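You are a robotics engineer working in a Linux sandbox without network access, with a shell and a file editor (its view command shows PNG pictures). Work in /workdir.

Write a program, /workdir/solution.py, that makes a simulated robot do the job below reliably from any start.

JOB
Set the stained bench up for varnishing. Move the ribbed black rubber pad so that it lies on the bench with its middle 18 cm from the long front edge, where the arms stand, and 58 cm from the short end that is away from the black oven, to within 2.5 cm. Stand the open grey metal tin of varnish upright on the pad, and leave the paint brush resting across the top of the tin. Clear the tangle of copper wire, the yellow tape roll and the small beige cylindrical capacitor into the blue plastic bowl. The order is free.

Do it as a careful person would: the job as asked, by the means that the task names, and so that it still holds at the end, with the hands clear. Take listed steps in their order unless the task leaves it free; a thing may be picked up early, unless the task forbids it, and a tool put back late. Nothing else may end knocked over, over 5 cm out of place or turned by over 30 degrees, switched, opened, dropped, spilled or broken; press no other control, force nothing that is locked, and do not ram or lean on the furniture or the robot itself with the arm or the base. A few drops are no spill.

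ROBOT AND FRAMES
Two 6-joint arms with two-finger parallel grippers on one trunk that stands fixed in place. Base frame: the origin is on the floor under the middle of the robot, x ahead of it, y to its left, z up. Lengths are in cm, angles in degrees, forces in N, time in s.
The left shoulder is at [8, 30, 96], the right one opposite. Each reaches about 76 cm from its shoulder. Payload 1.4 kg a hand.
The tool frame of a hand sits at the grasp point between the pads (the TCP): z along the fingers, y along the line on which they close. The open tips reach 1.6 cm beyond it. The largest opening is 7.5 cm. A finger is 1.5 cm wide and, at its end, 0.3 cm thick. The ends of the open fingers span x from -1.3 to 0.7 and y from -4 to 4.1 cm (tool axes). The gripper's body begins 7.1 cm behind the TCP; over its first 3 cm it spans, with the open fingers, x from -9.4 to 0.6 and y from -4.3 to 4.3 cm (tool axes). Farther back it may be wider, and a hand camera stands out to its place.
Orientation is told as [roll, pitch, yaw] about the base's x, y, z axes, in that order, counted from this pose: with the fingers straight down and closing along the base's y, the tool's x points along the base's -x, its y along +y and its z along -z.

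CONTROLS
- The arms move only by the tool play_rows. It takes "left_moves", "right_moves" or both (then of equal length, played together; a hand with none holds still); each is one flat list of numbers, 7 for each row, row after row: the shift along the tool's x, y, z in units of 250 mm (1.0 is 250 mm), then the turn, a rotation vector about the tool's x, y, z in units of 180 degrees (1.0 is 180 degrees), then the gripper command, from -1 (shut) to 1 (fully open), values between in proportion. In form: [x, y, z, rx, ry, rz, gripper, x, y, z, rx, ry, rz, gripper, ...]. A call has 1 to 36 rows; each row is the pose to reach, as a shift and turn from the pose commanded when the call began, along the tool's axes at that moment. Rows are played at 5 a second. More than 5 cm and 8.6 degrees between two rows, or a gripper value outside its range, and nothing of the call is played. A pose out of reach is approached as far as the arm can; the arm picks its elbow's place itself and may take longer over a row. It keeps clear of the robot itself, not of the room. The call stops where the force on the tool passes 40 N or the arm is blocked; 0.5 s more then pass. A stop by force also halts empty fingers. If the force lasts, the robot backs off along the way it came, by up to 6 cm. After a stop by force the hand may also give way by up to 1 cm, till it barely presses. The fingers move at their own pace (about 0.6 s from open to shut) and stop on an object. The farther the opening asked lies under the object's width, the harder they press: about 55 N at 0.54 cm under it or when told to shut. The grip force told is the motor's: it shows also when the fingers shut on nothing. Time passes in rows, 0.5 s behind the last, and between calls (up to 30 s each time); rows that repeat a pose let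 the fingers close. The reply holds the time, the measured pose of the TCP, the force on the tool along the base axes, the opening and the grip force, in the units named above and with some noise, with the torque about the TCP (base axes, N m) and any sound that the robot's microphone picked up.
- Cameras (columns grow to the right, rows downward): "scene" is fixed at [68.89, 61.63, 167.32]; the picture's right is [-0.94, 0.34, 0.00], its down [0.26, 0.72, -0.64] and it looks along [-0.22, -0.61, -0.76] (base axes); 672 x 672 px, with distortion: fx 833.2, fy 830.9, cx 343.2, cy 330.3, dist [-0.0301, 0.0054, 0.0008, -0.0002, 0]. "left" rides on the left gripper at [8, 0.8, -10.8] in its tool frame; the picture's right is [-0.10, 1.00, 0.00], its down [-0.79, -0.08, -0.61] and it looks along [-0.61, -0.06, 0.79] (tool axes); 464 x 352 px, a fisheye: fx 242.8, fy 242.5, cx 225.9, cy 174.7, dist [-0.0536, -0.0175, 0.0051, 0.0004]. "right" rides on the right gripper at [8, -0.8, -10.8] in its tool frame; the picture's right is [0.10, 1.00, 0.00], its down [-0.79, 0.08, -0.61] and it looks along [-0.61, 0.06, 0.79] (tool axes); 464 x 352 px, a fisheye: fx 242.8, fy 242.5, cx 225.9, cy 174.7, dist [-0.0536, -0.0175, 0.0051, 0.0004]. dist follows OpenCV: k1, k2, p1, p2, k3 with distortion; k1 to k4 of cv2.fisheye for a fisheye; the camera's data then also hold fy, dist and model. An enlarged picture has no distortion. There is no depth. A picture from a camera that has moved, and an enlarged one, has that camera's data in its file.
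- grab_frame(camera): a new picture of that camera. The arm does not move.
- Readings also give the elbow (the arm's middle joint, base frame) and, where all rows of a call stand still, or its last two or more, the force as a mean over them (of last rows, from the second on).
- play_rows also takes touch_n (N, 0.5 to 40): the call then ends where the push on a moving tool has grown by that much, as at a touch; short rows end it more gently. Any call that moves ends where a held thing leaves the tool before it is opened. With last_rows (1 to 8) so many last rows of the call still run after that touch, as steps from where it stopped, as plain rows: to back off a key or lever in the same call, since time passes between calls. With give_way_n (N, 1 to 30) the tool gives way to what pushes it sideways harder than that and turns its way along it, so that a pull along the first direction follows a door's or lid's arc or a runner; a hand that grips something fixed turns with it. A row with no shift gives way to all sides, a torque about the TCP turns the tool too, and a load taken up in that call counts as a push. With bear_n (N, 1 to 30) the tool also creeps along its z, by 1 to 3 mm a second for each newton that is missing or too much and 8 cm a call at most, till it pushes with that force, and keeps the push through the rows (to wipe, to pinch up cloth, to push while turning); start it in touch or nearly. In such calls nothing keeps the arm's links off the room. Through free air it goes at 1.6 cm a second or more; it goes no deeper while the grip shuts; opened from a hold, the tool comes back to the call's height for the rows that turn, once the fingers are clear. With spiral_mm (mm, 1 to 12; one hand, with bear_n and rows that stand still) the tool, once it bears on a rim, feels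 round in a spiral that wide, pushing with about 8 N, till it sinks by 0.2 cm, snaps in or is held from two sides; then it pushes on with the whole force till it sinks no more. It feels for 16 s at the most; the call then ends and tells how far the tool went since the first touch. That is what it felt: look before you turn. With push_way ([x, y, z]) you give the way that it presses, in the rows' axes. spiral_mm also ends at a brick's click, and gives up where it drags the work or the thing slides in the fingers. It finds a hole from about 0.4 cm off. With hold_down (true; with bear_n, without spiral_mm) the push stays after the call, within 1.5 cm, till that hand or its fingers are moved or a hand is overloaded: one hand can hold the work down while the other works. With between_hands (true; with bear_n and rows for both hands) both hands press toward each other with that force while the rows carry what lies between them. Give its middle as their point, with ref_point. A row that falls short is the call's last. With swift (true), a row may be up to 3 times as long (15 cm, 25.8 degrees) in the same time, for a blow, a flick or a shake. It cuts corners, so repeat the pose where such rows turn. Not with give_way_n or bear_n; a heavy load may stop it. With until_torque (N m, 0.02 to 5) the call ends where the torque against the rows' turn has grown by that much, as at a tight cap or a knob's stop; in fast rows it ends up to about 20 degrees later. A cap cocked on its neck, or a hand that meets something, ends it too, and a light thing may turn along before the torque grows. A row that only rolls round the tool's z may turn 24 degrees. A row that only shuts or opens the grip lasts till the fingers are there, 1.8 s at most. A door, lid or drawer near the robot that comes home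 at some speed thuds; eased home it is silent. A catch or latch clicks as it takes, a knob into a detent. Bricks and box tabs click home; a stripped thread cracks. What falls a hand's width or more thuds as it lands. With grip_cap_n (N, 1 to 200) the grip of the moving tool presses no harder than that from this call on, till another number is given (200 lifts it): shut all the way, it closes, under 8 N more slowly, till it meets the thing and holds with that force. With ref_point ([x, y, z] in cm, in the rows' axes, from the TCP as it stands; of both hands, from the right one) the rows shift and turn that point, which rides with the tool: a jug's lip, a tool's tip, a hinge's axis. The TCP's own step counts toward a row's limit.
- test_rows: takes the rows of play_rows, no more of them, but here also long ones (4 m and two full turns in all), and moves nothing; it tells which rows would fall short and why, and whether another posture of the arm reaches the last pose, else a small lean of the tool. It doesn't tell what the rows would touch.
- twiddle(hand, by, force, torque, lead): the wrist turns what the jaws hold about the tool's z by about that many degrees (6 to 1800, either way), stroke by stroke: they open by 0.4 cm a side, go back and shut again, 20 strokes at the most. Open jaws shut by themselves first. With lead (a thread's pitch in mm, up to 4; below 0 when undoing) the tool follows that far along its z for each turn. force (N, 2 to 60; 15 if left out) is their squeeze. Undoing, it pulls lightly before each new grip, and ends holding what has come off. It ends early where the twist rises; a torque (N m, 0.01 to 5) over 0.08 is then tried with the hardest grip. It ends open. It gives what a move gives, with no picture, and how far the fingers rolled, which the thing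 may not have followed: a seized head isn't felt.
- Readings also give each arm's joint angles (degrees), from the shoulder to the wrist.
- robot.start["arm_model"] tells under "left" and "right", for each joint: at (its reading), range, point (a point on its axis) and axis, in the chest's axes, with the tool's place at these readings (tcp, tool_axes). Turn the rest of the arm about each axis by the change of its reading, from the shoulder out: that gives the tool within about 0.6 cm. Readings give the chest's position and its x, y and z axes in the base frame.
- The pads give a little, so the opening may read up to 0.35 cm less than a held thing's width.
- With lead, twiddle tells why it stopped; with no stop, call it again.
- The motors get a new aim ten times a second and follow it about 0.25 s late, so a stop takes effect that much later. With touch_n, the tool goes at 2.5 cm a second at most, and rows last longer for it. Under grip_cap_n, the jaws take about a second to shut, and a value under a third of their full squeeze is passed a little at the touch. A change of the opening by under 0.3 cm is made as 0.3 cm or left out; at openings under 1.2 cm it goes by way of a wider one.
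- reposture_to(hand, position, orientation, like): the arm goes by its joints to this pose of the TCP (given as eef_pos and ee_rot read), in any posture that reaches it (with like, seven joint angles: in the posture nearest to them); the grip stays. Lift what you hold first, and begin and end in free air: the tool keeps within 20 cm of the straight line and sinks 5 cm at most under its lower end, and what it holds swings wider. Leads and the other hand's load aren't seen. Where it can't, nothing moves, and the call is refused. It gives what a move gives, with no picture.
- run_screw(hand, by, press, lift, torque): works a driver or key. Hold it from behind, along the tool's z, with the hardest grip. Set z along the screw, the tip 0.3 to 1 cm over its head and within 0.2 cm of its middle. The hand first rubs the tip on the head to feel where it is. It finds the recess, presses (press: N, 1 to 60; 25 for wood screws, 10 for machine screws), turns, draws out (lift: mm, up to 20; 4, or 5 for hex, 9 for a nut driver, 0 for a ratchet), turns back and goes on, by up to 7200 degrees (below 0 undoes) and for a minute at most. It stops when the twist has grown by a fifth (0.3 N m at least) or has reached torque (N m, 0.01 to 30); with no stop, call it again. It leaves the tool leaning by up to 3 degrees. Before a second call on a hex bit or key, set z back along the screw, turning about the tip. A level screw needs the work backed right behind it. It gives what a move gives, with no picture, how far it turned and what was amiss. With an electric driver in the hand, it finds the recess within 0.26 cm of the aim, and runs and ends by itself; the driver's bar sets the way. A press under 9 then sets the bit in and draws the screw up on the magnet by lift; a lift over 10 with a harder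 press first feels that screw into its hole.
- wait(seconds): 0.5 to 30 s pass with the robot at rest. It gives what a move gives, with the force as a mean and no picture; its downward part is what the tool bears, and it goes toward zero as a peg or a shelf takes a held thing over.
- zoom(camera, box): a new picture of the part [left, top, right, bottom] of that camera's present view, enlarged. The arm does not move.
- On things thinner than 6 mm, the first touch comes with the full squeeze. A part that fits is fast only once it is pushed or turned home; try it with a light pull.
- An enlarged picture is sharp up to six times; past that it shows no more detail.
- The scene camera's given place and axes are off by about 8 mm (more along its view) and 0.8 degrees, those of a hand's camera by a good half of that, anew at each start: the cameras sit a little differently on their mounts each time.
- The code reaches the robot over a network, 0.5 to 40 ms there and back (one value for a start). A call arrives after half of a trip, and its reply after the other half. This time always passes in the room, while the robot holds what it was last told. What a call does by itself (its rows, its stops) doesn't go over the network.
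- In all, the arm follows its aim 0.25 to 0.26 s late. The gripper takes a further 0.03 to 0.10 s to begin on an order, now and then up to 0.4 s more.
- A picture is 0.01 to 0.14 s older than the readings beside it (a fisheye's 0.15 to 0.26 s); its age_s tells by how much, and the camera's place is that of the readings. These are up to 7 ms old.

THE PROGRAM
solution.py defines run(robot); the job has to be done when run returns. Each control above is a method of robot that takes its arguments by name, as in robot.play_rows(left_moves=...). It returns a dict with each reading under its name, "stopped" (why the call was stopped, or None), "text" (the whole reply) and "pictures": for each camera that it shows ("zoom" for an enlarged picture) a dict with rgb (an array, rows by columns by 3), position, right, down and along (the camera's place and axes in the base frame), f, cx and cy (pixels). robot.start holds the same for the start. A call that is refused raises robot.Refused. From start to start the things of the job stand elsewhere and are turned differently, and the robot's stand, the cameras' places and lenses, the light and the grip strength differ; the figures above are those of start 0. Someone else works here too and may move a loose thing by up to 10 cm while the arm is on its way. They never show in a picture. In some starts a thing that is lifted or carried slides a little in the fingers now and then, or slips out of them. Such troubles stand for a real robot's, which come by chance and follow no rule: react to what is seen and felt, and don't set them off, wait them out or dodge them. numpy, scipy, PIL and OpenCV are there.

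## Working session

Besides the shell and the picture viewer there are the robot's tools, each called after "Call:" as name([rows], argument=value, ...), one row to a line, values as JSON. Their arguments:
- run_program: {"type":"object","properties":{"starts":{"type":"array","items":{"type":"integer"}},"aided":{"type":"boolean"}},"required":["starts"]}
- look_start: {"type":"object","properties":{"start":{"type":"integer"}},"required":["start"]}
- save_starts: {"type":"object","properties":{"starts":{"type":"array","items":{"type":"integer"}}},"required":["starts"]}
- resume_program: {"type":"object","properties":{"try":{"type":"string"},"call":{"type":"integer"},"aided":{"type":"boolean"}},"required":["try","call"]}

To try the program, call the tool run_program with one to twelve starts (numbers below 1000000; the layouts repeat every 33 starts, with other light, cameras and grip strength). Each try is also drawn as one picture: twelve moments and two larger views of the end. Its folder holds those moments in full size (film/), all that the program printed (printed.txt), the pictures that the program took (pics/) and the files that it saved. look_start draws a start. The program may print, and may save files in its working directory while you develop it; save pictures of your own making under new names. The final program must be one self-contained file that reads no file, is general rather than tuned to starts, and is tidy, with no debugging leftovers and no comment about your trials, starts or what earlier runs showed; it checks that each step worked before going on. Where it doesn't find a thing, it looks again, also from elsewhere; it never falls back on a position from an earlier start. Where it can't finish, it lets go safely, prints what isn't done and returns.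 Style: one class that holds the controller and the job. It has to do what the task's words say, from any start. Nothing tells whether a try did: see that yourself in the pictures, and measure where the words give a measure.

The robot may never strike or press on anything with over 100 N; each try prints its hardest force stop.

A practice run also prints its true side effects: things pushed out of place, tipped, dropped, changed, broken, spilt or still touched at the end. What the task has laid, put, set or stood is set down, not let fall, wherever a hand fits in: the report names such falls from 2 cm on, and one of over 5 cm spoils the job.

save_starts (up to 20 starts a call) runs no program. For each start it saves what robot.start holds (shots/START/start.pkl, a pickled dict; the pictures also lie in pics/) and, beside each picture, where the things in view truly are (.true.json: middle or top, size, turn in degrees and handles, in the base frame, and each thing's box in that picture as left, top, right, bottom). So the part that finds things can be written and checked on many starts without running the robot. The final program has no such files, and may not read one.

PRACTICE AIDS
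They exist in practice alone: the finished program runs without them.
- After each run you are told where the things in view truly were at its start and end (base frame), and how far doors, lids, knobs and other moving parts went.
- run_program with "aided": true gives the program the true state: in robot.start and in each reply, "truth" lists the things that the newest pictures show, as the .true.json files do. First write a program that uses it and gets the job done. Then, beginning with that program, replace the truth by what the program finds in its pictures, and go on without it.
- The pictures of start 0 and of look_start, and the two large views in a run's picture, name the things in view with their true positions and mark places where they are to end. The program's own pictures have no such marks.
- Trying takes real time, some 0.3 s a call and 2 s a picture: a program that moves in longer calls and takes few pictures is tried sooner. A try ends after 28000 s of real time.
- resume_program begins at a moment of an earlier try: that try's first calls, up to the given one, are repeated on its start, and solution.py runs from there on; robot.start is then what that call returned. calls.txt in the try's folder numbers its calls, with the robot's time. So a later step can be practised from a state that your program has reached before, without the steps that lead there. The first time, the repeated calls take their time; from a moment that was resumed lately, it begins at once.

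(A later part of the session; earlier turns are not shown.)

```bash
cd /workdir && sed -n 1,300p src/b_job.py
```

```text
# ------------------------------------------------------------------------------------------------------------ the job

class BenchJob:
    """The controller of both arms, what is known of the bench and the things on it, and the job.

    A step that does not work raises RuntimeError; the job then looks again and goes on from what it sees.
    """

    def __init__(self, robot):
        self.robot, self.state = robot, robot.start
        self.rng = np.random.default_rng(0)
        cameras = {name: make_view(picture) for name, picture in robot.start["pictures"].items()}
        self.cameras, self.scene_pose = cameras, cameras["scene"]["pose"]
        self.mount = {side: inverse(self.reading(side)) @ cameras[side]["pose"] for side in SIDES}
        self.command = {side: self.reading(side) for side in SIDES}
        self.opening = {side: OPEN for side in SIDES}
        self.error = {side: np.zeros(6) for side in SIDES}  # nudges the read pose to the true one
        self.trim = {side: np.zeros(6) for side in SIDES}  # added to the command against sag and friction
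        self.located = set()  # the hands that have been located on the map
        self.parked = set()
        # The bench's axes start at the front corner of its free end, x to the back. "way" is the sign of y towards
        # the oven, which begins after "length". Until the bench has been seen, they mark the space ahead of the robot.
        self.bench, self.way, self.length = shift(40, 30, TOP), -1, 45
        self.map = None
        self.things = {}  # name: (shape, pose)
        self.held = None  # (side, name, shape, pose in tool axes)
        self.cleared = {}  # the scrap that lies in the bowl, with the place of its top there
        self.confirmed = set()  # the scrap that has been seen there
        self.current, self.setbacks = None, dict.fromkeys(THINGS, 0)  # the thing in work; how often each has failed
        self.failed = []  # (name, side, tool pose) of the grips that came to nothing

    # ---------------------------------------------------------------------------------------------------------- moving

    def reading(self, side):
        T = shift(self.state[f"{side}_eef_pos"])
        T[:3, :3] = Rotation.from_euler("xyz", self.state[f"{side}_ee_rot"], degrees=True).as_matrix() * [-1, 1, -1]
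        return T

    def hand(self, side):
        """The true pose of a tool."""
        return nudge(self.reading(side), self.error[side])

    def width(self, side):
        return self.state[f"{side}_gripper_width"]

    def joints(self, side, poses):
        """Joint angles and spare reach for true tool poses."""
        return solve(side, nudge(poses, -self.error[side]))

    def play(self, side, commands, openings, **options):
        """Plays commanded poses and openings as rows."""
        start = self.command[side]
        steps = between(np.eye(4), inverse(start) @ commands) / np.repeat([25, np.pi], 3)
        rows = np.c_[steps, np.clip(2 * np.asarray(openings) / OPEN - 1, -1, 1)]
        self.state = self.robot.play_rows(**{f"{side}_moves": rows.ravel().tolist()}, **options)
        self.command[side], self.opening[side] = commands[-1], openings[-1]
        short = [self.state[key] for key in self.state if "out of reach" in key]
        if self.state["stopped"] or short:
            self.command[side], self.trim[side] = self.reading(side), np.zeros(6)
            if "left the tool" in str(self.state["stopped"]):
                self.held = None
            raise RuntimeError(f"the {side} arm stopped: {self.state['stopped'] or short[0]}")

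    def follow(self, side, path, pace):
        """Moves a tool through true poses at up to pace cm a row, starting and ending gently."""
        self.parked.discard(side)
        path = np.concatenate([self.command[side][None], nudge(path, self.trim[side] - self.error[side])])
        steps = between(path[:-1], path[1:])
        rows = np.maximum(norm(steps[:, :3]) / pace, norm(steps[:, 3:]) / (min(3.5 * pace, 7.5) * DEG)) + 1e-6
        marks_at = np.r_[0, np.cumsum(rows)]
        for part in np.array_split(np.linspace(0, marks_at[-1], int(marks_at[-1]) + 2)[1:], 1 + marks_at[-1] // 30):
            before = 2 * part[0] - part[1] if len(part) > 1 else 0
            if len(part) > 2:
                part = np.r_[before + np.array([0.15, 0.5]) * (part[0] - before), part[:-1],
                             part[-1] - np.array([0.5, 0.15, 0]) * (part[0] - before)]
            i = np.clip(np.searchsorted(marks_at, part) - 1, 0, len(rows) - 1)
            commands = nudge(path[i], steps[i] * ((part - marks_at[i]) / rows[i])[:, None])
            self.play(side, commands, np.full(len(part), self.opening[side]))

    def settle(self, side, target, tolerance, rounds=8):
        """Trims the command until the soft arm has come to the target."""
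        for _ in range(rounds):
            miss = between(self.hand(side), target)
            if norm(miss[:3]) < tolerance and norm(miss[3:]) < 1.5 * DEG + 0.05 * tolerance:
                return
            self.trim[side] = np.clip(self.trim[side] + 0.9 * miss, -TRIM_LIMIT, TRIM_LIMIT)
            self.follow(side, target[None], 1.5)

    def move(self, side, target, tolerance=None, pace=1.0, rounds=8):
        self.follow(side, target[None], pace)
        if tolerance:
            self.settle(side, target, tolerance, rounds)

    def set_fingers(self, side, opening, rows=1):
        """Opens or shuts the fingers in so many equal steps."""
        openings = np.r_[np.linspace(self.width(side), opening, rows + 1)[1:], opening]
        self.play(side, np.tile(self.command[side], (len(openings), 1, 1)), openings)

    def clearance(self, side, poses, opening, load=None, close=(), without=()):
        """How far arm, hand and load (points in tool axes) stay from everything at each tool pose.

        Fingers and load are meant to touch what "close" names. The things named by "without" count as gone.
        """
        parts = (*hand_parts(opening), np.zeros((0, 3)) if load is None else load)
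        sizes = [len(part) for part in parts]
        points = np.float32(apply(poses, np.vstack(parts)))
        links = np.float32(LINK_POINTS @ forward(side, self.joints(side, poses)[0])[1])

        def leeway(name):
            fingers, load = (0, 0) if name not in close else (0, 0.8) if name == "bowl" else (2, 2.5)
            return np.repeat(np.float32([fingers, fingers, -0.3, 0 if name == "bench" else -0.7, load]), sizes)

        room = np.min([(points[..., 2] - TOP + leeway("bench")).min(1), self.from_furniture(points).min(1) - 1,
                       (links[..., 2] - TOP).min(1) - LINK_RADIUS, self.from_furniture(links).min(1) - LINK_RADIUS - 1], 0)
        for name, (shape, pose) in self.things.items():
            if name not in without:
                near = norm(poses[:, :3, 3] - pose[:3, 3]) < 23 + SHAPES[shape]["size"]
                room[near] = np.minimum(room[near], (distance_to(shape, pose, points[near]) + leeway(name)).min(1))
                room = np.minimum(room, distance_to(shape, pose, links).min(1) - LINK_RADIUS)
        return room

    def from_furniture(self, points):
        """The distance of points from the oven and from the wall behind the bench."""
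        local = apply(inverse(self.bench), points)
        oven = box_distance(local, (OVEN_DEPTH + 40, self.way * (self.length + 40), 0), (40, 40, OVEN_HEIGHT))
        return np.minimum(oven, BENCH_DEPTH - local[..., 0])

    def routes(self, side, goal, level):
        """Candidate paths of a tool to a goal; with level, only those that keep its load the same way up."""
        start, t = self.hand(side), np.linspace(0, 1, 33)
        centre = shift(self.held[3][:3, 3] if self.held else np.zeros(3))
        a, b = start @ centre, goal @ centre
        step = between(a, b)
        sideways = unit(np.cross(step[:3], UP))
        found = []
        for height, bow in grid([0, 3, 5, 7.5, 10, 13, 17], [0, 5, -5, 11, -11, 18, -18]):
            path = nudge(a, t[:, None] * step)
            path[:, :3, 3] += np.sin(np.pi * t)[:, None] * bow * sideways
            path = np.concatenate([np.tile(a, (4, 1, 1)), path, np.tile(b, (4, 1, 1))])
            rise = np.minimum(np.minimum(np.arange(41), np.arange(41)[::-1]) / 4, 1)
            path[:, 2, 3] += rise * np.maximum(TOP + height - path[:, 2, 3], 0)
            found.append(path @ inverse(centre))
        if not level:
            t = np.linspace(0, 1, 41)[:, None]
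            q0, q1 = self.joints(side, np.array([start, goal]))[0]
            for fold, wait in grid([0, 0.15, 0.3, 0.5, 0.75, 1], [0, 0.15, 0.3]):
                q = q0 + np.clip((t - wait) / (1 - 2 * wait), 0, 1) * (q1 - q0)
                q[:, 1:4] += fold * np.clip(np.minimum(t, 1 - t) / 0.3, 0, 1) * (FOLDED - q[:, 1:4])
                found.append(nudge(forward(side, q)[0], self.error[side]))
        return np.array(found)

    def best_route(self, side, goal):
        """The shortest of the routes that keep well clear of everything, or None."""
        level = self.held is not None and self.held[1] not in SCRAP
        paths = self.routes(side, goal, level)
        spare = self.joints(side, paths)[1]
        paths = paths[spare.min(1) >= min(0.5, spare[0, 0] - 0.05, spare[0, -1] - 0.05)]
        if not len(paths):
            return None
        load = apply(self.held[3], skin(self.held[2])) if self.held else None
        room = self.clearance(side, paths.reshape(-1, 4, 4), self.width(side), load).reshape(len(paths), -1)
        steps = between(paths[:, :-1], paths[:, 1:])
        lengths = norm(steps[..., :3]) + 10 * norm(steps[..., 3:])
        crowding = 12 * np.exp(-(room[:, 1:] + room[:, :-1]) / 2 / (0.8 if self.held else 1.6))
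        cost = np.sum(lengths * (1 + crowding), 1)
        if self.held:
            load = (paths @ self.held[3])[:, 1:, :3, 3]
            cost += np.sum(lengths * (load[..., 2] - TOP), 1) * (0.4 if level else 0.03)
            if "tin" in self.things and not level:
                cost += 5 * np.sum(lengths * (norm((load - self.things["tin"][1][:3, 3])[..., :2]) < 8), 1)
        cost[room.min(1) < min(0.8, room[0, 0] - 0.2, room[0, -1] - 0.2)] = np.inf
        return paths[np.argmin(cost)] if np.isfinite(cost.min()) else None

    def travel(self, side, goal):
        """Takes a tool to a goal by a clear route, with the other arm out of the way."""
        for other in set(SIDES) - {side}:
            self.park(other)
        route = self.best_route(side, goal)
        if route is None:
            raise RuntimeError(f"no clear route for the {side} arm")
        self.trim[side] = np.r_[0, 0, np.clip(self.trim[side][2], 0.3, 1.2) if self.held else 0.3, 0, 0, 0]
        self.follow(side, route[1:], PACE.get(self.held[1], 3.0) if self.held else 4.5)

    def park(self, side):
        """Folds an arm away to its side, out of the scene camera's view of the bench."""
        if side in self.parked:
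            return
        goal = nudge(forward(side, np.r_[SIDES[side] * 90 * DEG, FOLDED, 0, 0])[0], self.error[side])
        route = self.best_route(side, goal) if self.map else None
        if route is None:
            start = self.hand(side)
            raised = shift(0, 0, max(0, TOP + 12 - start[2, 3])) @ start
            q0, q1 = self.joints(side, np.array([raised, goal]))[0]
            q = np.linspace([q0, np.r_[q0[0], q1[1:4], q0[4:]]], [np.r_[q0[0], q1[1:4], q0[4:]], q1], 15, axis=1)
            route = nudge(forward(side, q.reshape(-1, 6))[0], self.error[side])
        self.trim[side] = np.zeros(6)
        self.follow(side, route, 4.5)
        self.parked.add(side)

    # --------------------------------------------------------------------------------------------------------- looking

    def on_top(self, points, margin=0.0):
        """Which points lie over the free part of the bench top, at least margin inside it."""
        depth, length = np.moveaxis(apply(inverse(self.bench), points)[..., :2] * [1, self.way], -1, 0)
        return np.minimum(np.minimum(depth, BENCH_DEPTH - depth), np.minimum(length, self.length - length)) > margin

    def patch(self, depths, lengths):
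        """The points of the bench top at these distances from its front edge and from its free end."""
        return apply(self.bench, grid(depths, lengths, [0]) * [1, self.way, 1])

    def bench_points(self, spacing, margin=0.0):
        return self.patch(np.arange(-margin, BENCH_DEPTH, spacing), np.arange(-margin, self.length + margin, spacing))

    def prepare(self, view):
        """Marks where the robot is in a view's way, and tells its colours relative to the bench's wood."""
        own = view.get("side")
        view["free"] = np.full(view["colours"].shape[:2], np.inf, np.float32)
        for side in [own] if own else SIDES:
            parts = [apply(self.hand(side), part) for part in hand_parts(self.width(side))[:3 if own else 4]]
            places = forward(side, self.joints(side, self.hand(side))[0])[1]
            parts += [] if own else [np.vstack(places[i:i + 2, None] + r * unit(CUBE)) for i, r in enumerate((5, 5, 8))]
            for part in parts:
                cover(view, part, 0, 0.25 if own else 1.5)
        if own:
            view["rays"] = rays(view, pixel_grid(*view["free"].shape)).astype(np.float32)
            view["free"][view["rays"][..., 2] < np.cos(54 * DEG)] = 0
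        colours, directions = view["colours"][::6, ::6], rays(view, pixel_grid(*view["free"].shape)[::6, ::6])
        bare = self.on_top(on_bench(view["pose"], directions)) & (directions @ view["pose"][2, :3] < -0.15)
        bare &= self.among(view)["free"][::6, ::6] == np.inf
        colours = colours[bare] if bare.sum() > 40 else colours.reshape(-1, 3)
        colours = colours[np.argsort(colours[:, 0])][len(colours) * 5 // 10:len(colours) * 9 // 10]
        view["colours"] = view["colours"] - np.median(colours, axis=0)
        return view

    def among(self, view, *but):
        """The view with the known things, but for the named ones, marked as being in the way."""
        view = dict(view, free=view["free"].copy())
        things = dict(self.things)
        if self.held:
            side, name, shape, pose = self.held
            things[name] = shape, self.hand(side) @ pose
        for name, (shape, pose) in things.items():
            if name not in but:
                points = apply(pose, skin(shape))
                cover(view, points, norm(points.mean(0) - view["pose"][:3, 3]) - 1, 0.3)
        return view

    def scene_look(self, points=None, tiles=1):
        """A scene picture; with points, an enlarged one of them, pieced together from tiles x tiles parts."""
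        plain = dict(self.cameras["scene"], pose=self.scene_pose)
        size, boxes = len(plain["colours"]), []
        if points is not None:
            pixels = np.clip(project(plain, points), 0, size)
            span = np.clip(np.ptp(pixels, axis=0).max(), tiles * size / 5, size) // tiles
            corner = np.clip((pixels.min(0) + pixels.max(0) - span * tiles) / 2, 0, size - span * tiles) // 1
            boxes = [np.r_[at, at + span].astype(int).tolist() for at in corner + span * grid(*[range(tiles)] * 2)]
        parts = [make_view(self.robot.zoom(camera="scene", box=box)["pictures"]["zoom"]) for box in boxes]
        if len(parts) == 1:
            view = parts[0]
        else:
            view = make_view(self.robot.grab_frame(camera="scene")["pictures"]["scene"])
            view = pieced_together(view, parts, corner, size / span, size * tiles) if parts else view
        return self.prepare(dict(view, pose=self.scene_pose))

    def hand_look(self, side):
        """A picture from a hand, placed on the map; that also tells where the hand truly is."""
        self.state = self.robot.wait(seconds=0.5)
        view = make_view(self.robot.grab_frame(camera=side)["pictures"][side])
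        view = self.prepare(dict(view, pose=self.hand(side) @ self.mount[side], side=side, reading=self.reading(side)))
        self.register(view, side)
        return view

    def make_map(self, view):
        """Keeps the pattern of the bare bench top from a scene view."""
        view = self.among(view)
        wood = cv2.resize(likeness(view["colours"][::4, ::4], PAINT_INDEX["wood"]), view["free"].shape[::-1])
        bare = (view["free"] == np.inf) & (cv2.blur(wood, (151, 151)) > 0.2)
        self.map = dict(view, pattern=blur(pattern(view), 1.0), bare=bare.astype(np.uint8))

    def matches(self, view, reach):
        """Spots of the map, and the pixels near their expected ones at which a hand's view shows them."""
        ground = on_bench(view["pose"], view["rays"])
        pixels = project(self.map, ground).astype(np.float32)
        expected = cv2.remap(self.map["pattern"], cv2.resize(pixels, None, fx=2, fy=2), None, cv2.INTER_LINEAR)
        expected = cv2.resize(expected, None, fx=0.5, fy=0.5, interpolation=cv2.INTER_AREA)
        free = view["free"] == np.inf
        valid = free & (cv2.remap(self.map["bare"], pixels, None, cv2.INTER_NEAREST) > 0) & self.on_top(ground, 0.5)
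        valid &= view["rays"] @ view["pose"][2, :3] < -0.2
        spots, found = patch_matches(band_pass(expected, valid, 0.9, 5), band_pass(pattern(view), free, 0.9, 5),
                                     valid, reach)
        return ground[spots[:, 1], spots[:, 0]], found

    def register(self, view, side):
        """Finds the hand's true pose from the bench's pattern in its view. Without a good match the old error stays."""
        known = side in self.located
        tool, step = self.hand(side), np.zeros(6)
        slack = np.repeat([0.5, 1.2 * DEG] if known else [1.5, 5 * DEG], 3)
        trial = self.among(view)
```

```bash
cd /workdir && sed -n 300,530p src/b_job.py
```

```text
        trial = self.among(view)

        def misses(step):
            return project(dict(view, pose=nudge(tool, step) @ self.mount[side]), points) - pixels

        for reach in (24, 8, 4) if known else (45, 10, 4):
            trial["pose"] = nudge(tool, step) @ self.mount[side]
            points, pixels = self.matches(trial, reach)
            if len(points) < 10:
                return
            if reach > 10:
                errors = misses(step)
                agree = np.array([norm(errors - e) < 4 + 0.15 * reach for e in errors])
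                points, pixels = (array[agree[agree.sum(1).argmax()]] for array in (points, pixels))
            step = least_squares(lambda x: np.r_[misses(x).ravel() / 0.7, x / slack], step, x_scale=slack,
                                 loss="cauchy", f_scale=4 if reach > 10 else 1.2).x
        good = norm(misses(step)) < 1.2
        view["fit"] = good.sum(), len(good)
        if good.sum() >= max(12, 0.4 * len(good)):
            self.error[side] = between(self.reading(side), nudge(tool, step))
            self.located.add(side)
            view["pose"] = self.hand(side) @ self.mount[side]
            view["links"] = unit(apply(inverse(self.map["pose"]), points[good])), pixels[good]

    def vantages(self, side, points, distance, steep):
        """Tool poses from which the hand's camera sees the points well, the best first: from about that distance, and
        looking down on them with the sine steep or more."""
        aim = points.mean(0) - arm_base(side)
        middle = np.r_[np.arctan2(aim[1], aim[0]), np.array([20, 75, 60, 0, 0]) * DEG]
        q = middle + self.rng.uniform(-1, 1, (30000, 6)) * np.array([45, 35, 45, 25, 45, 110]) * DEG
        poses = nudge(forward(side, q)[0], self.error[side])
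        cameras = poses @ self.mount[side]
        keep = (self.joints(side, poses)[1] > 1.5) & (poses[:, 2, 3] > TOP + 12)
        keep &= self.on_top(cameras[:, :3, 3], 7 if self.located else 14)
        q, poses, cameras = q[keep], poses[keep], cameras[keep]
        local = apply(inverse(cameras), points)
        across, down = np.moveaxis(local[..., :2] / norm(local)[..., None], -1, 0)
        inside = np.minimum(0.72 - np.hypot(across, down), np.minimum(down + 0.58, 0.12 * np.abs(across) - down))
        sine = (cameras[:, None, 2, 3] - points[:, 2]) / norm(local)
        sharp = np.minimum(distance / norm(local), 1) * np.minimum(sine / steep, 1) ** (1 + 3 * (steep > 0.9))
        worth = np.mean(np.clip(inside / 0.08 + 0.3, 0, 1) * sharp * (local[..., 2] > 0), 1)
        worth -= 0.02 * norm(q - self.joints(side, self.hand(side))[0])
        best = poses[np.argsort(-worth)[:300]]
        return best[self.clearance(side, best, OPEN) > 4] if len(best) else best

    def look_at(self, side, points, distance=34, steep=0.75):
        """Takes a hand to where it sees the points, and looks; None if it has no such place."""
        for pose in self.vantages(side, points, distance, steep)[:8]:
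            if self.best_route(side, pose) is not None:
                self.travel(side, pose)
                return self.hand_look(side)
        return None

    # ------------------------------------------------------------------------------------------------------- the bench

    def fit_bench(self, views):
        """Finds the front edge, the oven and the free end in the views. Tells whether the free end was seen."""
        wood, dark, border, normals, behind = (np.concatenate(c) for c in zip(*map(top_outline, views)))
        facing = np.sum(border * normals, 1) < 0
        front = straight_edge(border[facing], normals[facing], np.pi, 60 * DEG)
        if len(front) < 40:
            raise RuntimeError("the bench's front edge is not in view")
        inward = line_normal(front)
        inner = straight_edge(border[facing & behind], normals[facing & behind], np.arctan2(*-inward[::-1]), 5 * DEG)
        sharp = len(inner) > 100
        front, inward = (inner, line_normal(inner)) if sharp else (front, inward)
        axes = np.array([inward, [-inward[1], inward[0]]])
        edge = np.array([np.median(front @ inward), 0])
        wood, dark = wood @ axes.T - edge, dark @ axes.T - edge
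        strips = [wood[np.abs(wood[:, 0] - depth) < 1, 1] for depth in range(24, 56, 2)]
        ends = np.array([(strip.min(), strip.max()) for strip in strips if len(strip)]).reshape(-1, 2)
        if not len(ends):
            raise RuntimeError("the bench's top is not in view")
        ends = np.percentile(ends[:, 0], 25), np.percentile(ends[:, 1], 75)
        if self.map is None:
            dark = dark[np.abs(dark[:, 0] - 40) < 16, 1]
            self.way = -1 if np.sum(np.abs(dark - ends[0] + 8) < 8) >= np.sum(np.abs(dark - ends[1] - 8) < 8) else 1
        oven, free_end = ends[::-self.way]
        outward, depth = -self.way * axes[1], border @ inward - edge[0]
        way = np.arctan2(outward[1], outward[0])
        usable = behind & (depth > 2) & (depth < 58) & (border @ outward > -self.way * free_end - 4)
        end = straight_edge(border[usable], normals[usable], way, 1.5 * DEG)
        if len(end) > 60:
            free_end = np.median(end[end @ inward <= np.percentile(end @ inward, 60)] @ axes[1])
        usable = behind & (depth > 20) & (depth < 58) & (border @ outward < -self.way * oven + 25)
        side = straight_edge(border[usable], normals[usable], way + np.pi, 1.5 * DEG)
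        if len(side) > 60:
            oven = np.median(side @ axes[1])
        self.bench = shift(*(np.array([edge[0], free_end]) @ axes), TOP) @ spin(2, np.arctan2(inward[1], inward[0]))
        self.length = abs(oven - free_end)
        return sharp and len(end) > 60

    def goal(self):
        return self.patch([GOAL_DEPTH], [GOAL_ALONG])[0]

    def fit_mount(self, view):
        """Sets the camera's place on the hand by where its picture shows the open fingertips."""
        side = view["side"]
        bare = dict(view, free=np.full_like(view["free"], np.inf))
        pose, rating = refine("fingers", view["pose"] @ inverse(self.mount[side]), [bare],
                              [0.3] * 3 + [0.4 * DEG] * 3, self.rng, 0.01)
        return rating, inverse(pose) @ view["pose"]

    def adjust(self, views):
        """Corrects the places of the scene camera and of the hand views together, so that all of them agree."""
        views = [view for view in views if "links" in view]
        slack = np.repeat([[1.0, 0.7 * DEG]] + [[0.7, 3 * DEG]] * 2 + [[0.4, 0.8 * DEG]] * len(views), 3, axis=1)
        given = self.cameras["scene"]["pose"]

        def poses(x):
            steps = x.reshape(-1, 6) * slack
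            errors = [steps[1 + list(SIDES).index(view["side"])] + step for view, step in zip(views, steps[3:])]
            return nudge(given, steps[0]), errors, [nudge(view["reading"], error) @ self.mount[view["side"]]
                                                    for view, error in zip(views, errors)]

        def misses(x):
            scene, _, cameras = poses(x)
            return np.concatenate([x] + [(project(dict(view, pose=camera), on_bench(scene, view["links"][0]))
                                          - view["links"][1]).ravel() for view, camera in zip(views, cameras)])

        self.scene_pose, errors, cameras = poses(least_squares(misses, np.zeros(slack.size)).x)
        self.map["pose"] = self.scene_pose
        for view, error, camera in zip(views, errors, cameras):
            view["pose"], self.error[view["side"]] = camera, error

    def survey(self):
        """Measures the bench and the cameras, and finds the things."""
        for side in SIDES:
            self.park(side)
        scene = self.scene_look()
        self.fit_bench([scene])
        self.fit_bench([self.prepare(scene)])
        scene = self.scene_look(self.bench_points(4), 3)
        self.find_all([scene])
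        self.make_map(scene)
        views, measured = [], 0
        near, far = sorted(SIDES, key=lambda side: SIDES[side] * self.way)

        def look(side, depths, lengths):
            view = self.look_at(side, self.patch(depths, lengths))
            views.extend([view] if view and "links" in view else [])
            return self.fit_bench([scene] + views)

        look(near, [0, 10, 20, 30, 40], np.arange(-60, -15, 10) + self.length)
        for attempt in range(5):
            measured += look(near, [0, 10, 20, 30], [-5, 5, 15, 25, 35])
            if measured > 1:
                break
        look(near, [0, 10, 20, 30, 40], [35, 45, 55, 65, 75])
        look(far, [0, 10, 20, 30], [45, 55, 65, 75, 85])
        look(far, [0, 10, 20, 30], [55, 65, 75, 85])
        for side in SIDES:
            fits = [self.fit_mount(view) for view in views if view["side"] == side]
            steps = [between(self.mount[side], mount) for rating, mount in fits if rating > SHAPES["fingers"]["sure"]]
            self.mount[side] = nudge(self.mount[side], np.median(steps, axis=0) if steps else np.zeros(6))
        self.adjust(views)
        scene["pose"] = self.scene_pose
        if not self.fit_bench([scene] + views):
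            raise RuntimeError("the bench's edges could not be measured")
        self.find_all([scene] + views)
        self.make_map(scene)

    # ------------------------------------------------------------------------------------------------------ the things

    def resting(self, name, poses):
        """The poses, each raised to the height of what would carry the thing there."""
        poses = poses.copy()
        poses[:, 2, 3] = TOP
        middles = (poses @ shift(BRUSH_BALANCE * (name == "brush"), 0, 0))[:, :3, 3]
        for carrier, reach, height in (("pad", -0.5, PAD_HEIGHT), ("tin", 0, TIN_HEIGHT)):
            if carrier in self.things and name not in ("bowl", "pad", carrier) and (carrier == "pad" or name == "brush"):
                shape, pose = self.things[carrier]
                level = middles + (pose[2, 3] + 0.7 - TOP) * UP
                poses[distance_to(shape, pose, level) < reach, 2, 3] = pose[2, 3] + height
        return poses

    def fit(self, name, shape, pose, views, scatter):
        """The best resting pose of a shape near the given one, and how far its score lies above a sure one."""
        turn = scatter / SHAPES[shape]["size"] * bool(SHAPES[shape]["turns"])
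        needed = 0.25 if name == "pad" and self.load_on(name) else 0.6
        pose, rating = refine(shape, pose, views, [scatter, scatter, 0, 0, 0, turn], self.rng, needed=needed)
        return pose, rating - SHAPES[shape]["sure"]

    def search(self, name, views, centre=None, radius=None):
        """Looks for a thing all over the bench, or round a centre. Gives (margin, shape, pose) of the best fit."""
        found = [(-1, None, None)]
        for shape in THINGS[name]:
            step, turns, size = (SHAPES[shape][key] for key in ("step", "turns", "size"))
            points = self.bench_points(step, 3)
            keep = np.min([norm(points - arm_base(side)) for side in SIDES], axis=0) < 88
            keep &= centre is None or norm((points - centre)[:, :2]) < radius
            for other, (other_shape, pose) in self.things.items():
                if other != name and other != "pad" and (name, other) not in (("pad", "tin"), ("brush", "tin")):
                    keep &= distance_to(other_shape, pose, points + 0.7 * UP) > 0
            angles = np.linspace(0, turns * DEG, 1 + int(turns * DEG * size / step / 1.5), endpoint=False)
            poses = self.resting(name, (shift(points[keep])[:, None] @ spin(2, angles)).reshape(-1, 4, 4))
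            for stride, count in ((7, 3000), (1, 300)):
                poses = poses[np.argsort(-score(shape, poses, views, 0.7 * step, stride))[:count]]
            for _ in range(4):
                if len(poses):
                    pose, margin = self.fit(name, shape, poses[0], views, 0.7 * step)
                    found.append((margin, shape, pose))
                    poses = poses[norm((poses - poses[0])[:, :3, :2].reshape(-1, 6)) * size
                                  + norm((poses - poses[0])[:, :3, 3]) > 3]
        return max(found, key=lambda candidate: candidate[0])

    def find_all(self, views):
        """Finds each thing that is not in the bowl: plainly at its known place, or else anywhere on the bench."""
        for name in THINGS:
            if name not in self.cleared:
                among = [self.among(view, name) for view in views]
                best = -1, None, None
                if name in self.things:
                    shape, pose = self.things[name]
                    pose, margin = self.fit(name, shape, pose, among, 0.8)
                    best = margin, shape, pose
                if best[0] < PLAIN:
                    elsewhere = self.search(name, among)
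                    best = elsewhere if elsewhere[0] > best[0] + 0.02 else best
                self.things.pop(name, None)
                if best[0] > 0:
                    self.things[name] = best[1:]
```

```bash
cd /workdir && sed -n 1,260p src/c_work.py
```

```text
    def track(self, name, views):
        """Finds a known thing again in new views, at its place or plainly near it. Tells how far it has moved; None
        if the views leave that in doubt."""
        shape, pose = self.things[name]
        views = [self.among(view, name) for view in views]
        (found, margin), new_shape = self.fit(name, shape, pose, views, 0.6), shape
        if margin < 0.1:
            elsewhere = self.search(name, views, pose[:3, 3], 13)
            if elsewhere[0] > margin + 0.05:
                margin, new_shape, found = elsewhere
                margin -= PLAIN
        if margin < 0:
            return None
        turns = SHAPES[new_shape]["turns"] * DEG
        if turns:
            found = found @ spin(2, turns * np.round((heading(pose) - heading(found)) / turns))
        if name == "wad" and norm(between(pose, found)[:3]) < 1.5:
            found = shift(found[:3, 3]) @ spin(2, heading(pose))  # only enlarged scene views show its turn
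        self.things[name] = new_shape, found
        step = between(pose, found)
        return norm(step[:3]) + norm(step[3:]) * SHAPES[shape]["size"] + 10 * (new_shape != shape)

    def unchanged(self, views, name, place):
        """Whether the named thing (if any) and the others round a place are still where they were thought to be."""
        moved = self.track(name, views) if name else 0
        if moved is None:
            raise RuntimeError(f"the {name} is not where it was")
        for other, (shape, pose) in list(self.things.items()):
            if other != name and norm((pose[:3, 3] - place)[:2]) < 24 + SHAPES[shape]["size"]:
                distance = self.track(other, views)
                if distance is None or distance < 2:
                    self.things[other] = shape, pose
                else:
                    moved = max(moved, distance)
        return moved < 2

    def fit_held(self, view):
        """Finds how the held thing sits in the hand. Tells how far it has slid, or None if it is not seen there."""
        side, name, shape, inside = self.held
        view = dict(self.among(view, name), pose=self.mount[side])
        fits = [refine(shape, spin(1, turn * DEG) @ inside, [view], [0.5, 0.15, 0.5, 1.5 * DEG, 4 * DEG, 1.5 * DEG],
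                       self.rng, 0.003, np.zeros(3)) + (turn,) for turn in (0, -9, 9)]
        pose, rating, _ = max(fits, key=lambda fit: fit[1] - 0.004 * abs(fit[2]))
        if rating < SHAPES[shape]["sure"] - 0.05:
            return None
        slid = norm(apply(pose, skin(shape)) - apply(inside, skin(shape))).max()
        if slid < SLIDE[name]:
            return 0
        self.held = side, name, shape, pose
        return slid

    # -------------------------------------------------------------------------------------------------------- planning

    def strain(self, side, poses, back, steep):
        """How awkward it is for the arm to come to each tool pose from that far back: infinite if out of reach."""
        spare = np.minimum(self.joints(side, poses)[1], self.joints(side, backed(poses, back, steep))[1] + 0.2)
        lean = np.arccos(np.clip(-poses[..., 2, 2], -1, 1))
        return np.where(spare > 0.6, 2 * np.exp(-np.abs(spare) / 1.5) + ((lean - 15 * DEG) / (35 * DEG)) ** 2, np.inf)

    def effort(self, side, poses, costs, opening, back, steep, **more):
        """The given costs of tool poses, plus the strain and the risk of touching something on the way in."""
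        costs = costs + self.strain(side, poses, back, steep)
        best = np.argsort(costs)[:min(2000, np.isfinite(costs).sum())]
        risk = np.full(len(poses), np.inf)
        if len(best):
            room = np.min([self.clearance(side, backed(poses[best], back * part, steep), opening, **more)
                           for part in ((0, 0.25, 0.55, 1) if back > 4 else (0, 1))], axis=0)
            risk[best] = 5 * np.exp(-np.maximum(room, -3) / 0.9) + BLOCKED * (room < 0.35)
        return costs + risk

    def grip_costs(self, name, side, without=()):
        """The cost of each way to take a thing with that hand."""
        shape, pose = self.things[name]
        local, _, openings, _, costs = grips(shape)
        costs = costs + self.shunned(name, side, pose @ local)
        for opening in np.unique(openings):
            same = openings == opening
            costs[same] = self.effort(side, pose @ local[same], costs[same], opening, HOVER, 1,
                                      close=("bench", name, self.carrier(name)), without=without)
        return np.where(costs < BLOCKED, costs, np.inf)

    def best_place(self, side, name, shape, inside, width, site, without=()):
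        """The cheapest of a site's places for a thing that sits like that in the hand: its cost and the thing's pose."""
        choices, best = site["choices"], (np.inf, None)
        tools = site["places"](choices, shape, inside)[0] @ inverse(inside)
        choices = choices[np.isfinite(self.strain(side, tools, site["back"], site["steep"]))][:site.get("sample")]
        for scatter in site.get("scatters", [0]) if len(choices) else []:
            places, costs = site["places"](choices, shape, inside)
            costs = self.effort(side, places @ inverse(inside), costs, min(OPEN, width + 1.6), site["back"], site["steep"],
                                load=apply(inside, skin(shape)), close=("bench", site["on"]), without=(name, *without))
            if costs.min() < min(best[0], BLOCKED):
                best = costs.min(), places[np.argmin(costs)]
            choices = choices[np.argsort(costs)[:15]]
            choices = np.vstack([choices] + [choices + scatter * self.rng.normal(size=choices.shape) for _ in range(15)])
        return best

    def plan(self, name, site, without=()):
        """The best way to take a thing to a site: its cost (infinite if there is none), hand, grip and end pose."""
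        shape, pose = self.things[name]
        local, holding, _, widths, _ = grips(shape)
        plans = [(np.inf, None, None, None)]
        for side in SIDES:
            costs = self.grip_costs(name, side, without)
            if side not in self.parked:
                costs += 0.3 * norm(between(self.hand(side), pose @ local)[:, 3:]) - 0.6
            hopes, usable = costs.copy(), np.argsort(costs)[:min(1200, np.isfinite(costs).sum())]
            if site["on"] != "bowl" and len(usable) and len(site["choices"]):
                places, extra = site["places"](site["choices"], shape, None)
                some = self.rng.permutation(np.argsort(extra)[:1500])[:100]
                strain = self.strain(side, places[some] @ holding[usable, None], site["back"], site["steep"])
                hopes[:] = np.inf
                hopes[usable] = costs[usable] + (strain + extra[some]).min(1)
            for _ in range(3 if site["on"] == "bowl" else 10):
                index = np.argmin(hopes)
                if not hopes[index] + (3 if site["on"] == "bowl" else 0.5) < min(plan[0] for plan in plans):
                    break
                cost, place = self.best_place(side, name, shape, inverse(holding[index]), widths[index], site, without)
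                plans.append((costs[index] + cost, side, index, place))
                steps = between(holding[index], holding)
                hopes[norm(steps[:, :3]) + 5 * norm(steps[:, 3:]) < 1.4] = np.inf
        return min(plans, key=lambda plan: plan[0])

    def shunned(self, name, side, poses):
        """An extra cost for grips like those that have failed on that thing."""
        steps = [between(pose, poses) for other, hand, pose in self.failed if (other, hand) == (name, side)]
        return sum(1.5 * np.exp(-norm(step[:, :3]) / 6 - norm(step[:, 3:]) / 0.5) for step in steps)

    def carrier(self, name):
        """What a thing rests on."""
        height = self.things[name][1][2, 3] - TOP
        return "bench" if height < 0.7 else "pad" if height < 4 else "tin"

    def load_on(self, name):
        """The things that rest on a thing."""
        return [other for other in self.things if other != name and self.carrier(other) == name]

    # A site has choices, which "places" turns into poses of the thing with their costs. It tells what the thing rests
    # on there, and from how far back and how steeply the hand comes.

    def level_site(self, name, on, middle):
        """Upright, with the thing's point of balance on the point that middle() gives."""
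        start = heading(self.things[name][1])

        def places(choices, shape, inside):
            poses = shift(middle()) @ spin(2, start + choices[:, 0]) @ shift(-BRUSH_BALANCE * (name == "brush"), 0, 0)
            return poses, np.abs(choices[:, 0]) * (1.0 if name == "pad" else 0.3)

        return dict(choices=grid(np.arange(-180, 180, 5) * DEG), places=places, on=on, back=2.5, steep=12)

    def free_site(self, name, start, away_from, towards):
        """A free spot of the bench, away from some points and near another."""
        points = self.bench_points(3)
        points = points[self.on_top(points, 7) & (norm(points - self.goal()) < 30)]
        gap = np.min([norm((points - point)[:, :2]) for point in away_from], axis=0) - SHAPES[THINGS[name][0]]["size"]

        def places(choices, shape, inside):
            index, turn = choices[:, 0].astype(int), choices[:, 1]
            costs = 0.06 * norm(points[index] - towards) + 3 * np.exp((6 - gap[index]) / 3) + 0.4 * np.abs(turn)
            return shift(points[index]) @ spin(2, start + turn), costs

        choices = grid(np.flatnonzero(gap > 6), np.arange(-180, 180, 15) * DEG)
        return dict(choices=choices, places=places, on="bench", back=2.5, steep=12)

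    def bowl_site(self):
        """Low in the bowl, just above its floor or what lies there already."""

        def places(choices, shape, inside):
            turn, lean, roll, x, y, rise = choices.T
            poses = spin(2, turn) @ spin(1, np.pi - lean) @ spin(2, roll) @ inside
            poses = shift(x, y, 0) @ shift(-apply(poses, skin(shape)).mean(1)) @ poses
            points = apply(poses, skin(shape))
            floor = np.interp(norm(points[..., :2]), *np.transpose(BOWL_INSIDE))
            for top in self.cleared.values():
                floor = np.maximum(floor, np.interp(norm(points[..., :2] - top[:2]), [2, 3], [top[2], 0]))
            lift = (floor - points[..., 2]).max(1) + 0.55 + np.abs(rise)
            lowest = points[..., 2].min(1) + lift
            costs = 0.8 * lowest + np.abs(rise) + 10 * np.maximum(lowest - 4.2, 0) + 0.2 * np.abs(np.hypot(x, y) - 1.8)
            return shift(self.things["bowl"][1][:3, 3]) @ shift(0, 0, lift) @ poses, costs

        units = np.array([DEG, DEG, DEG, 1, 1, 1])
        choices = self.rng.uniform([0, -10, -120, -4, -4, 0], [360, 70, 120, 4, 4, 3.5], (20000, 6)) * units
        scatters = np.outer([1, 0.8, 0.6, 0.4, 0.25, 0], np.array([12, 6, 12, 0.8, 0.8, 0.6]) * units)
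        return dict(choices=choices, sample=600, scatters=scatters, places=places, on="bowl", back=11.0, steep=1)

    def site_for(self, name):
        if name in SCRAP:
            return self.bowl_site()
        if name == "pad":
            return self.level_site(name, "bench", self.goal)
        on, height = SUPPORT[name], PAD_HEIGHT if name == "tin" else TIN_HEIGHT
        return self.level_site(name, on, lambda: self.things[on][1][:3, 3] + height * UP)

    # -------------------------------------------------------------------------------------------------------- handling

    def back_away(self, side, distance):
        """Draws a hand back from where it is by as much of that distance as it can reach."""
        poses = np.array([backed(self.hand(side), part * distance, steep)
                          for part in (1, 0.75, 0.5, 0.25) for steep in (1, 0.3)])
        poses = poses[self.joints(side, poses)[1] > 0.1]
        if len(poses):
            self.move(side, poses[0], pace=1.2)

    def take(self, name, side, index):
        """Grips a thing and lifts it a little. False if something has moved, so that a new plan is needed."""
        shape = self.things[name][0]
        grip, holding, opening, width, _ = (column[index] for column in grips(shape))

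        def target(back):
            return backed(self.things[name][1] @ grip, back)

        self.failed.append((name, side, target(0)))
        self.travel(side, target(HOVER))
        self.set_fingers(side, opening)
        if not self.unchanged([self.hand_look(side)], name, target(0)[:3, 3]):
            self.failed.pop()
            return False
        self.move(side, target(NEAR), 0.4)
        moved = self.track(name, [self.hand_look(side)])
        if moved is not None and moved > 2:
            self.failed.pop()
            return False
        if moved is None and not self.unchanged([self.scene_look(around(target(0)[:3, 3], 14))], name, target(0)[:3, 3]):
            return False
        self.move(side, target(NEAR - 1), 0.2)
        self.move(side, target(0), 0.15, rounds=5)
        if norm(between(self.hand(side), target(0))[:3]) > 0.7:
            raise RuntimeError(f"the fingers did not come down round the {name}")
        openings = np.r_[np.arange(opening, max(width - 0.8, 1.2), -0.7)[1:], 0, 0, 0]
        self.play(side, np.tile(self.command[side], (len(openings), 1, 1)), openings, grip_cap_n=SQUEEZE.get(name, 200))
        if abs(self.width(side) - width + 0.1) > (1.3 if name == "wad" else 0.9):
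            self.set_fingers(side, opening, 3)
            raise RuntimeError(f"the grip on the {name} is {self.width(side)} cm wide")
        miss = (inverse(self.hand(side)) @ self.things.pop(name)[1] @ grip)[:3, 3]
        self.held = side, name, shape, shift(miss * [1, 0, 1]) @ inverse(holding)
        self.move(side, backed(self.hand(side), 2.5, 6), 0.5, pace=0.6)
        self.check_hold(self.hand_look(side) if name not in SCRAP else None)
        return True

    def check_hold(self, view=None):
        """Makes sure that the thing is still in the hand, and tells how far it has slid there."""
        side, name = self.held[:2]
        slid = self.fit_held(view) if view else 0
        if (slid is None) if name == "tin" else self.width(side) < 0.7:
            self.held = None
            raise RuntimeError(f"the {name} is not in the hand")
        return slid or 0

    def put(self, site):
        """Carries the held thing to a site, sets it down there and draws the hand back."""
        side, name, shape, _ = self.held
        on = site["on"] if site["on"] != "bench" else None
        for _ in range(4):
            cost, place = self.best_place(side, name, shape, self.held[3], self.width(side), site)
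            if not np.isfinite(cost):
                raise RuntimeError(f"no room to set the {name} down")
            before = self.things[on][1] if on else np.eye(4)
            self.travel(side, backed(place @ inverse(self.held[3]), site["back"], site["steep"]))
            views = [self.hand_look(side), self.scene_look(around(place[:3, 3], 16))]
            slid = self.check_hold(views[0] if name not in SCRAP else None)
```

```bash
cd /workdir && sed -n 260,510p src/c_work.py
```

```text
            slid = self.check_hold(views[0] if name not in SCRAP else None)
            hidden = name == "tin"
            if self.unchanged(views, None if hidden else on, place[:3, 3]) and slid < 2:
                break
            if hidden and on and "pad" in self.undone():
                raise RuntimeError("the pad has been moved")
        else:
            raise RuntimeError(f"the place for the {name} keeps changing")
        place = shift(self.things[on][1][:3, 3] - before[:3, 3]) @ place if on else place
        tool = place @ inverse(self.held[3])
        if on == "bowl":
            self.move(side, backed(tool, 8), 0.4)
            self.move(side, backed(tool, 2), 0.3)
            self.move(side, tool, 0.3, rounds=3)
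        else:
            self.move(side, backed(tool, 1.2, 12), 0.2)
            self.move(side, shift(0, 0, -0.35) @ tool, 0.2, pace=0.4, rounds=3)
        self.check_hold()
        if (self.hand(side) - tool)[2, 3] > (2.5 if on == "bowl" else 0.9):
            self.move(side, backed(tool, site["back"], site["steep"]))
            raise RuntimeError(f"the {name} does not come down")
        self.let_go(on)

    def let_go(self, on):
        side, name, shape, inside = self.held
        pose = self.hand(side) @ inside
        self.set_fingers(side, min(OPEN, self.width(side) + (2.6 if name == "tin" else 1.6)), 3)
        self.held = None
        self.failed = [entry for entry in self.failed if entry[0] != name]
        if on == "bowl":
            points = apply(pose, skin(shape)) - self.things["bowl"][1][:3, 3]
            self.cleared[name] = np.r_[points.mean(0)[:2], min(points[:, 2].max() - 0.6, np.ptp(points[:, 2]) + 1.5)]
            self.back_away(side, 11)
            return
        self.things[name] = shape, self.resting(name, (shift(pose[:3, 3]) @ spin(2, heading(pose)))[None])[0]
        self.back_away(side, HOVER)
        if self.track(name, [self.hand_look(side)]) is None:
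            raise RuntimeError(f"the {name} is not where it was set down")

    def draw_nearer(self):
        """Draws the pad towards an arm, with the shut fingertips pressed on its top."""
        pose = self.things["pad"][1]
        turn, lean, roll, x = grid(np.arange(0, 360, 5), np.arange(30, 76, 3), np.arange(-112, 113, 14), [-4.4, 4.4]).T
        local = shift(x, 0, PAD_HEIGHT) @ spin(2, turn * DEG) @ spin(1, np.pi - lean * DEG) @ spin(2, roll * DEG)
        local = with_tips_at(local @ shift(0, 0, -1.5), 0.6, PAD_HEIGHT)
        plans = []
        for side in SIDES:
            costs = self.effort(side, pose @ local, self.shunned("pad", side, pose @ local), 0, 3.5, 1,
                                close=("bench", "pad"))
            for index in np.argsort(costs)[:min(40, np.isfinite(costs).sum())]:
                for length in (13, 9, 5):
                    pull = unit(pose[:3, 0] * np.sign(x[index]) + unit((arm_base(side) - pose[:3, 3]) * [1, 1, 0]))
                    path = shift(np.linspace(0, length, 8)[:, None] * pull) @ pose @ local[index]
                    load = apply(inverse(local[index]), skin("pad"))
                    room = self.clearance(side, path, 0, load, close=("bench",), without=("pad",)).min()
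                    if room > 1 and self.joints(side, path)[1].min() > 0.5:
                        plans.append((costs[index] - 0.3 * length + 2 / room, side, index, length * pull))
        if not plans:
            raise RuntimeError("the pad is out of reach")
        _, side, index, pull = min(plans, key=lambda plan: plan[0])
        self.travel(side, backed(pose @ local[index], 3.5))
        self.set_fingers(side, 0)
        if self.unchanged([self.hand_look(side), self.scene_look(around(pose[:3, 3], 16))], "pad", pose[:3, 3]):
            pose = self.things["pad"][1]
            touch = pose @ local[index]
            self.failed.append(("pad", side, touch))
            self.move(side, backed(touch, 1), 0.25)
            self.move(side, shift(0, 0, -DRAW_PRESS) @ touch, pace=0.5)
            self.move(side, shift(pull - DRAW_PRESS * UP) @ touch, pace=0.6)
            self.move(side, backed(shift(pull) @ touch, 6, 12))
            self.things["pad"] = "pad", shift(0.8 * pull) @ pose
            self.track("pad", [self.hand_look(side), self.scene_look(around(pose[:3, 3] + pull / 2, 18))])
        self.set_fingers(side, OPEN)

    def carry_out(self, name, site, plan):
        if self.take(name, *plan[1:3]):
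            self.put(site)

    def shift_to(self, name, sites):
        """Takes a thing to the first of the sites for which there is a plan; False if there is none."""
        for site in sites:
            plan = self.plan(name, site)
            if np.isfinite(plan[0]):
                self.carry_out(name, site, plan)
                return True
        return False

    def set_aside(self, name, *points):
        """Takes a thing away from the points and the pad's goal: scrap into the bowl, if that can be done."""
        pose = self.things[name][1]
        sites = [self.bowl_site()] if name in SCRAP and "bowl" in self.things else []
        return self.shift_to(name, sites + [self.free_site(name, heading(pose), [self.goal(), *points], pose[:3, 3])])

    def make_way(self, name):
        """For a thing that no hand can take to its place: moves what hinders it, or else the thing itself a part of
        the way, to where the other hand or another grip can go on."""
        (shape, pose), site = self.things[name], self.site_for(name)
        end = self.things["bowl"][1][:3, 3] if name in SCRAP else self.goal()
        others = [other for other in self.things if other not in (name, "bowl", site["on"], self.carrier(name))]
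        for other in sorted(others, key=lambda other: (other not in SCRAP, other == "tin")):
            there = self.things[other][1][:3, 3]
            near = min(norm(there - pose[:3, 3]), norm(there - end)) < 30 and not self.load_on(other)
            if near and np.isfinite(self.plan(name, site, (other,))[0]) and self.set_aside(other, pose[:3, 3]):
                return
        for towards in (end, (end + self.goal()) / 2, self.patch([10], [GOAL_ALONG])[0]):
            stopover = self.free_site(name, heading(pose), [pose[:3, 3]], towards)
            plan = self.plan(name, stopover)
            if np.isfinite(plan[0]):
                self.things[name] = shape, plan[3]
                onward = self.plan(name, site)[0]
                self.things[name] = shape, pose
                if np.isfinite(onward):
                    self.carry_out(name, stopover, plan)
                    return
        if name != "pad":
            raise RuntimeError(f"no hand can take the {name} to its place")
        self.draw_nearer()

    # --------------------------------------------------------------------------------------------------------- the work

    def undone(self):
        """The things that are not yet where they belong, in the order of the work."""
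        names = [name for name in SCRAP if name not in self.cleared]
        at = {name: apply(pose, np.array([[BRUSH_BALANCE * (name == "brush"), 0, 0]]))[0]
              for name, (_, pose) in self.things.items()}
        loaded = "tin" in self.load_on("pad")
        done = "pad" in at and norm(at["pad"] - self.goal()) < (1.8 if loaded else 1.0)
        names += [] if done else ["pad"]
        done = done and loaded and norm((at["tin"] - at["pad"])[:2]) < 1.6
        names += [] if done else ["tin"]
        done = done and "brush" in self.load_on("tin") and norm((at["brush"] - at["tin"])[:2]) < 2.5
        return names + ([] if done else ["brush"])

    def due(self):
        """The things whose turn it may be: the scrap and the pad come first, then the tin, then the brush."""
        names = self.undone()
        names = [name for name in names if name in SCRAP] + [name for name in names if name not in SCRAP][:1]
        names = [name for name in names if self.setbacks[name] < PATIENCE]
        return [name for name in names if name in (*SCRAP, "pad")] or names

    def advance(self):
        """Does the next piece of the work, the easiest first."""
        names = [name for name in self.due() if name in self.things and SUPPORT[name] in (*self.things, "bench")]
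        self.current = (names or self.due())[0]
        if not names:
            raise RuntimeError(f"the {self.current} or its place is not in sight")
        sites = {name: self.site_for(name) for name in names if not self.load_on(name)}
        plans = {name: self.plan(name, site) for name, site in sites.items()}
        costs = {name: plan[0] + LATER.get(name, 0) + self.setbacks[name] for name, plan in plans.items()}
        if np.isfinite(min(costs.values(), default=np.inf)):
            name = self.current = min(costs, key=costs.get)
            self.carry_out(name, sites[name], plans[name])
            return
        name = self.current = min(names, key=self.setbacks.get)
        self.setbacks[name] += 0.5
        if not self.load_on(name):
            self.make_way(name)
            return
        while self.load_on(name):
            name = self.load_on(name)[0]
        if not self.set_aside(name, self.things[self.current][1][:3, 3]):
            raise RuntimeError(f"the {name} cannot be taken off")

    def look_in_bowl(self):
        """The names of the scrap that a hand sees in the bowl."""
        bowl, seen = self.things["bowl"][1], set()
        for side in sorted(SIDES, key=lambda side: norm(arm_base(side) - bowl[:3, 3])):
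            if not seen >= set(SCRAP) - set(self.things):
                view = self.look_at(side, apply(bowl, grid([-4, 4], [-4, 4], [2])), 26, 0.98)
                seen.update(scrap_in_bowl(view, bowl) if view else [])
        return seen

    def inspect(self):
        """With the arms out of the way, finds all things again; a hand looks for those that the scene camera misses."""
        for side in SIDES:
            self.park(side)
        views = [self.scene_look(self.bench_points(4), 3)]
        self.find_all(views)
        if "bowl" in self.things and set(SCRAP) - set(self.things) - self.confirmed:
            self.confirmed |= self.look_in_bowl() - set(self.things)
            self.cleared.update({name: 2.5 * UP for name in self.confirmed - set(self.cleared)})
            for name in set(self.cleared) - self.confirmed:
                margin, shape, pose = self.search(name, [self.among(views[0])])
                if margin > 0.05:
                    self.things[name] = shape, pose
                    del self.cleared[name]
        for length in self.rng.permutation(np.arange(self.length - 15, 10, -20)):
            if set(THINGS) - set(self.things) - set(self.cleared):
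                points = self.patch([5, 17, 29, 41], [length - 12, length, length + 12])
                view = self.look_at(min(SIDES, key=lambda side: norm(arm_base(side) - points.mean(0))), points)
                views += [view] if view else []
                self.find_all(views)
        self.make_map(views[0])

    def free_hands(self):
        """Sets down what a hand still holds, opens the hands and folds the arms away."""
        if self.held:
            side, name, shape, inside = self.held
            pose = self.hand(side) @ inside
            try:
                self.put(self.free_site(name, heading(pose), [self.goal()], pose[:3, 3]))
            except (RuntimeError, self.robot.Refused) as trouble:
                print("Setting down where the hand is:", trouble)
        if self.held:
            drop = apply(self.hand(side) @ self.held[3], skin(shape))[:, 2].min() - TOP + 0.5
            commands = shift(0, 0, -np.linspace(0, drop, 31)[1:]) @ self.command[side]
            with contextlib.suppress(RuntimeError):
                self.play(side, commands, np.zeros(len(commands)), touch_n=8)
            self.held = None
        for side in set(SIDES) - self.parked:
            if self.opening[side] == 0:
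                self.set_fingers(side, min(OPEN, self.width(side) + 2), 3)
            self.back_away(side, 8)
            self.set_fingers(side, OPEN)
            self.park(side)

    def attempt(self, step):
        """Runs a step and tells whether it went through."""
        try:
            step()
            return True
        except (RuntimeError, self.robot.Refused) as trouble:
            print("Setback:", trouble)
            return False

    def work(self):
        checked = False
        if any(self.attempt(self.survey) for _ in range(3)):
            for _ in range(STEP_LIMIT):
                if self.due():
                    checked = False
                    if not self.attempt(self.advance):
                        self.setbacks[self.current] += 1
                        checked = self.attempt(self.free_hands) and self.attempt(self.inspect)
                elif checked:
                    break
                else:
                    checked = self.attempt(self.inspect)
        any(self.attempt(self.free_hands) for _ in range(3))
        for name in self.undone():
            print(f"Not done: the {name} is not in its place.")
        if not self.undone():
            print("The bench is set up for varnishing.")


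def run(robot):
    BenchJob(robot).work()
```

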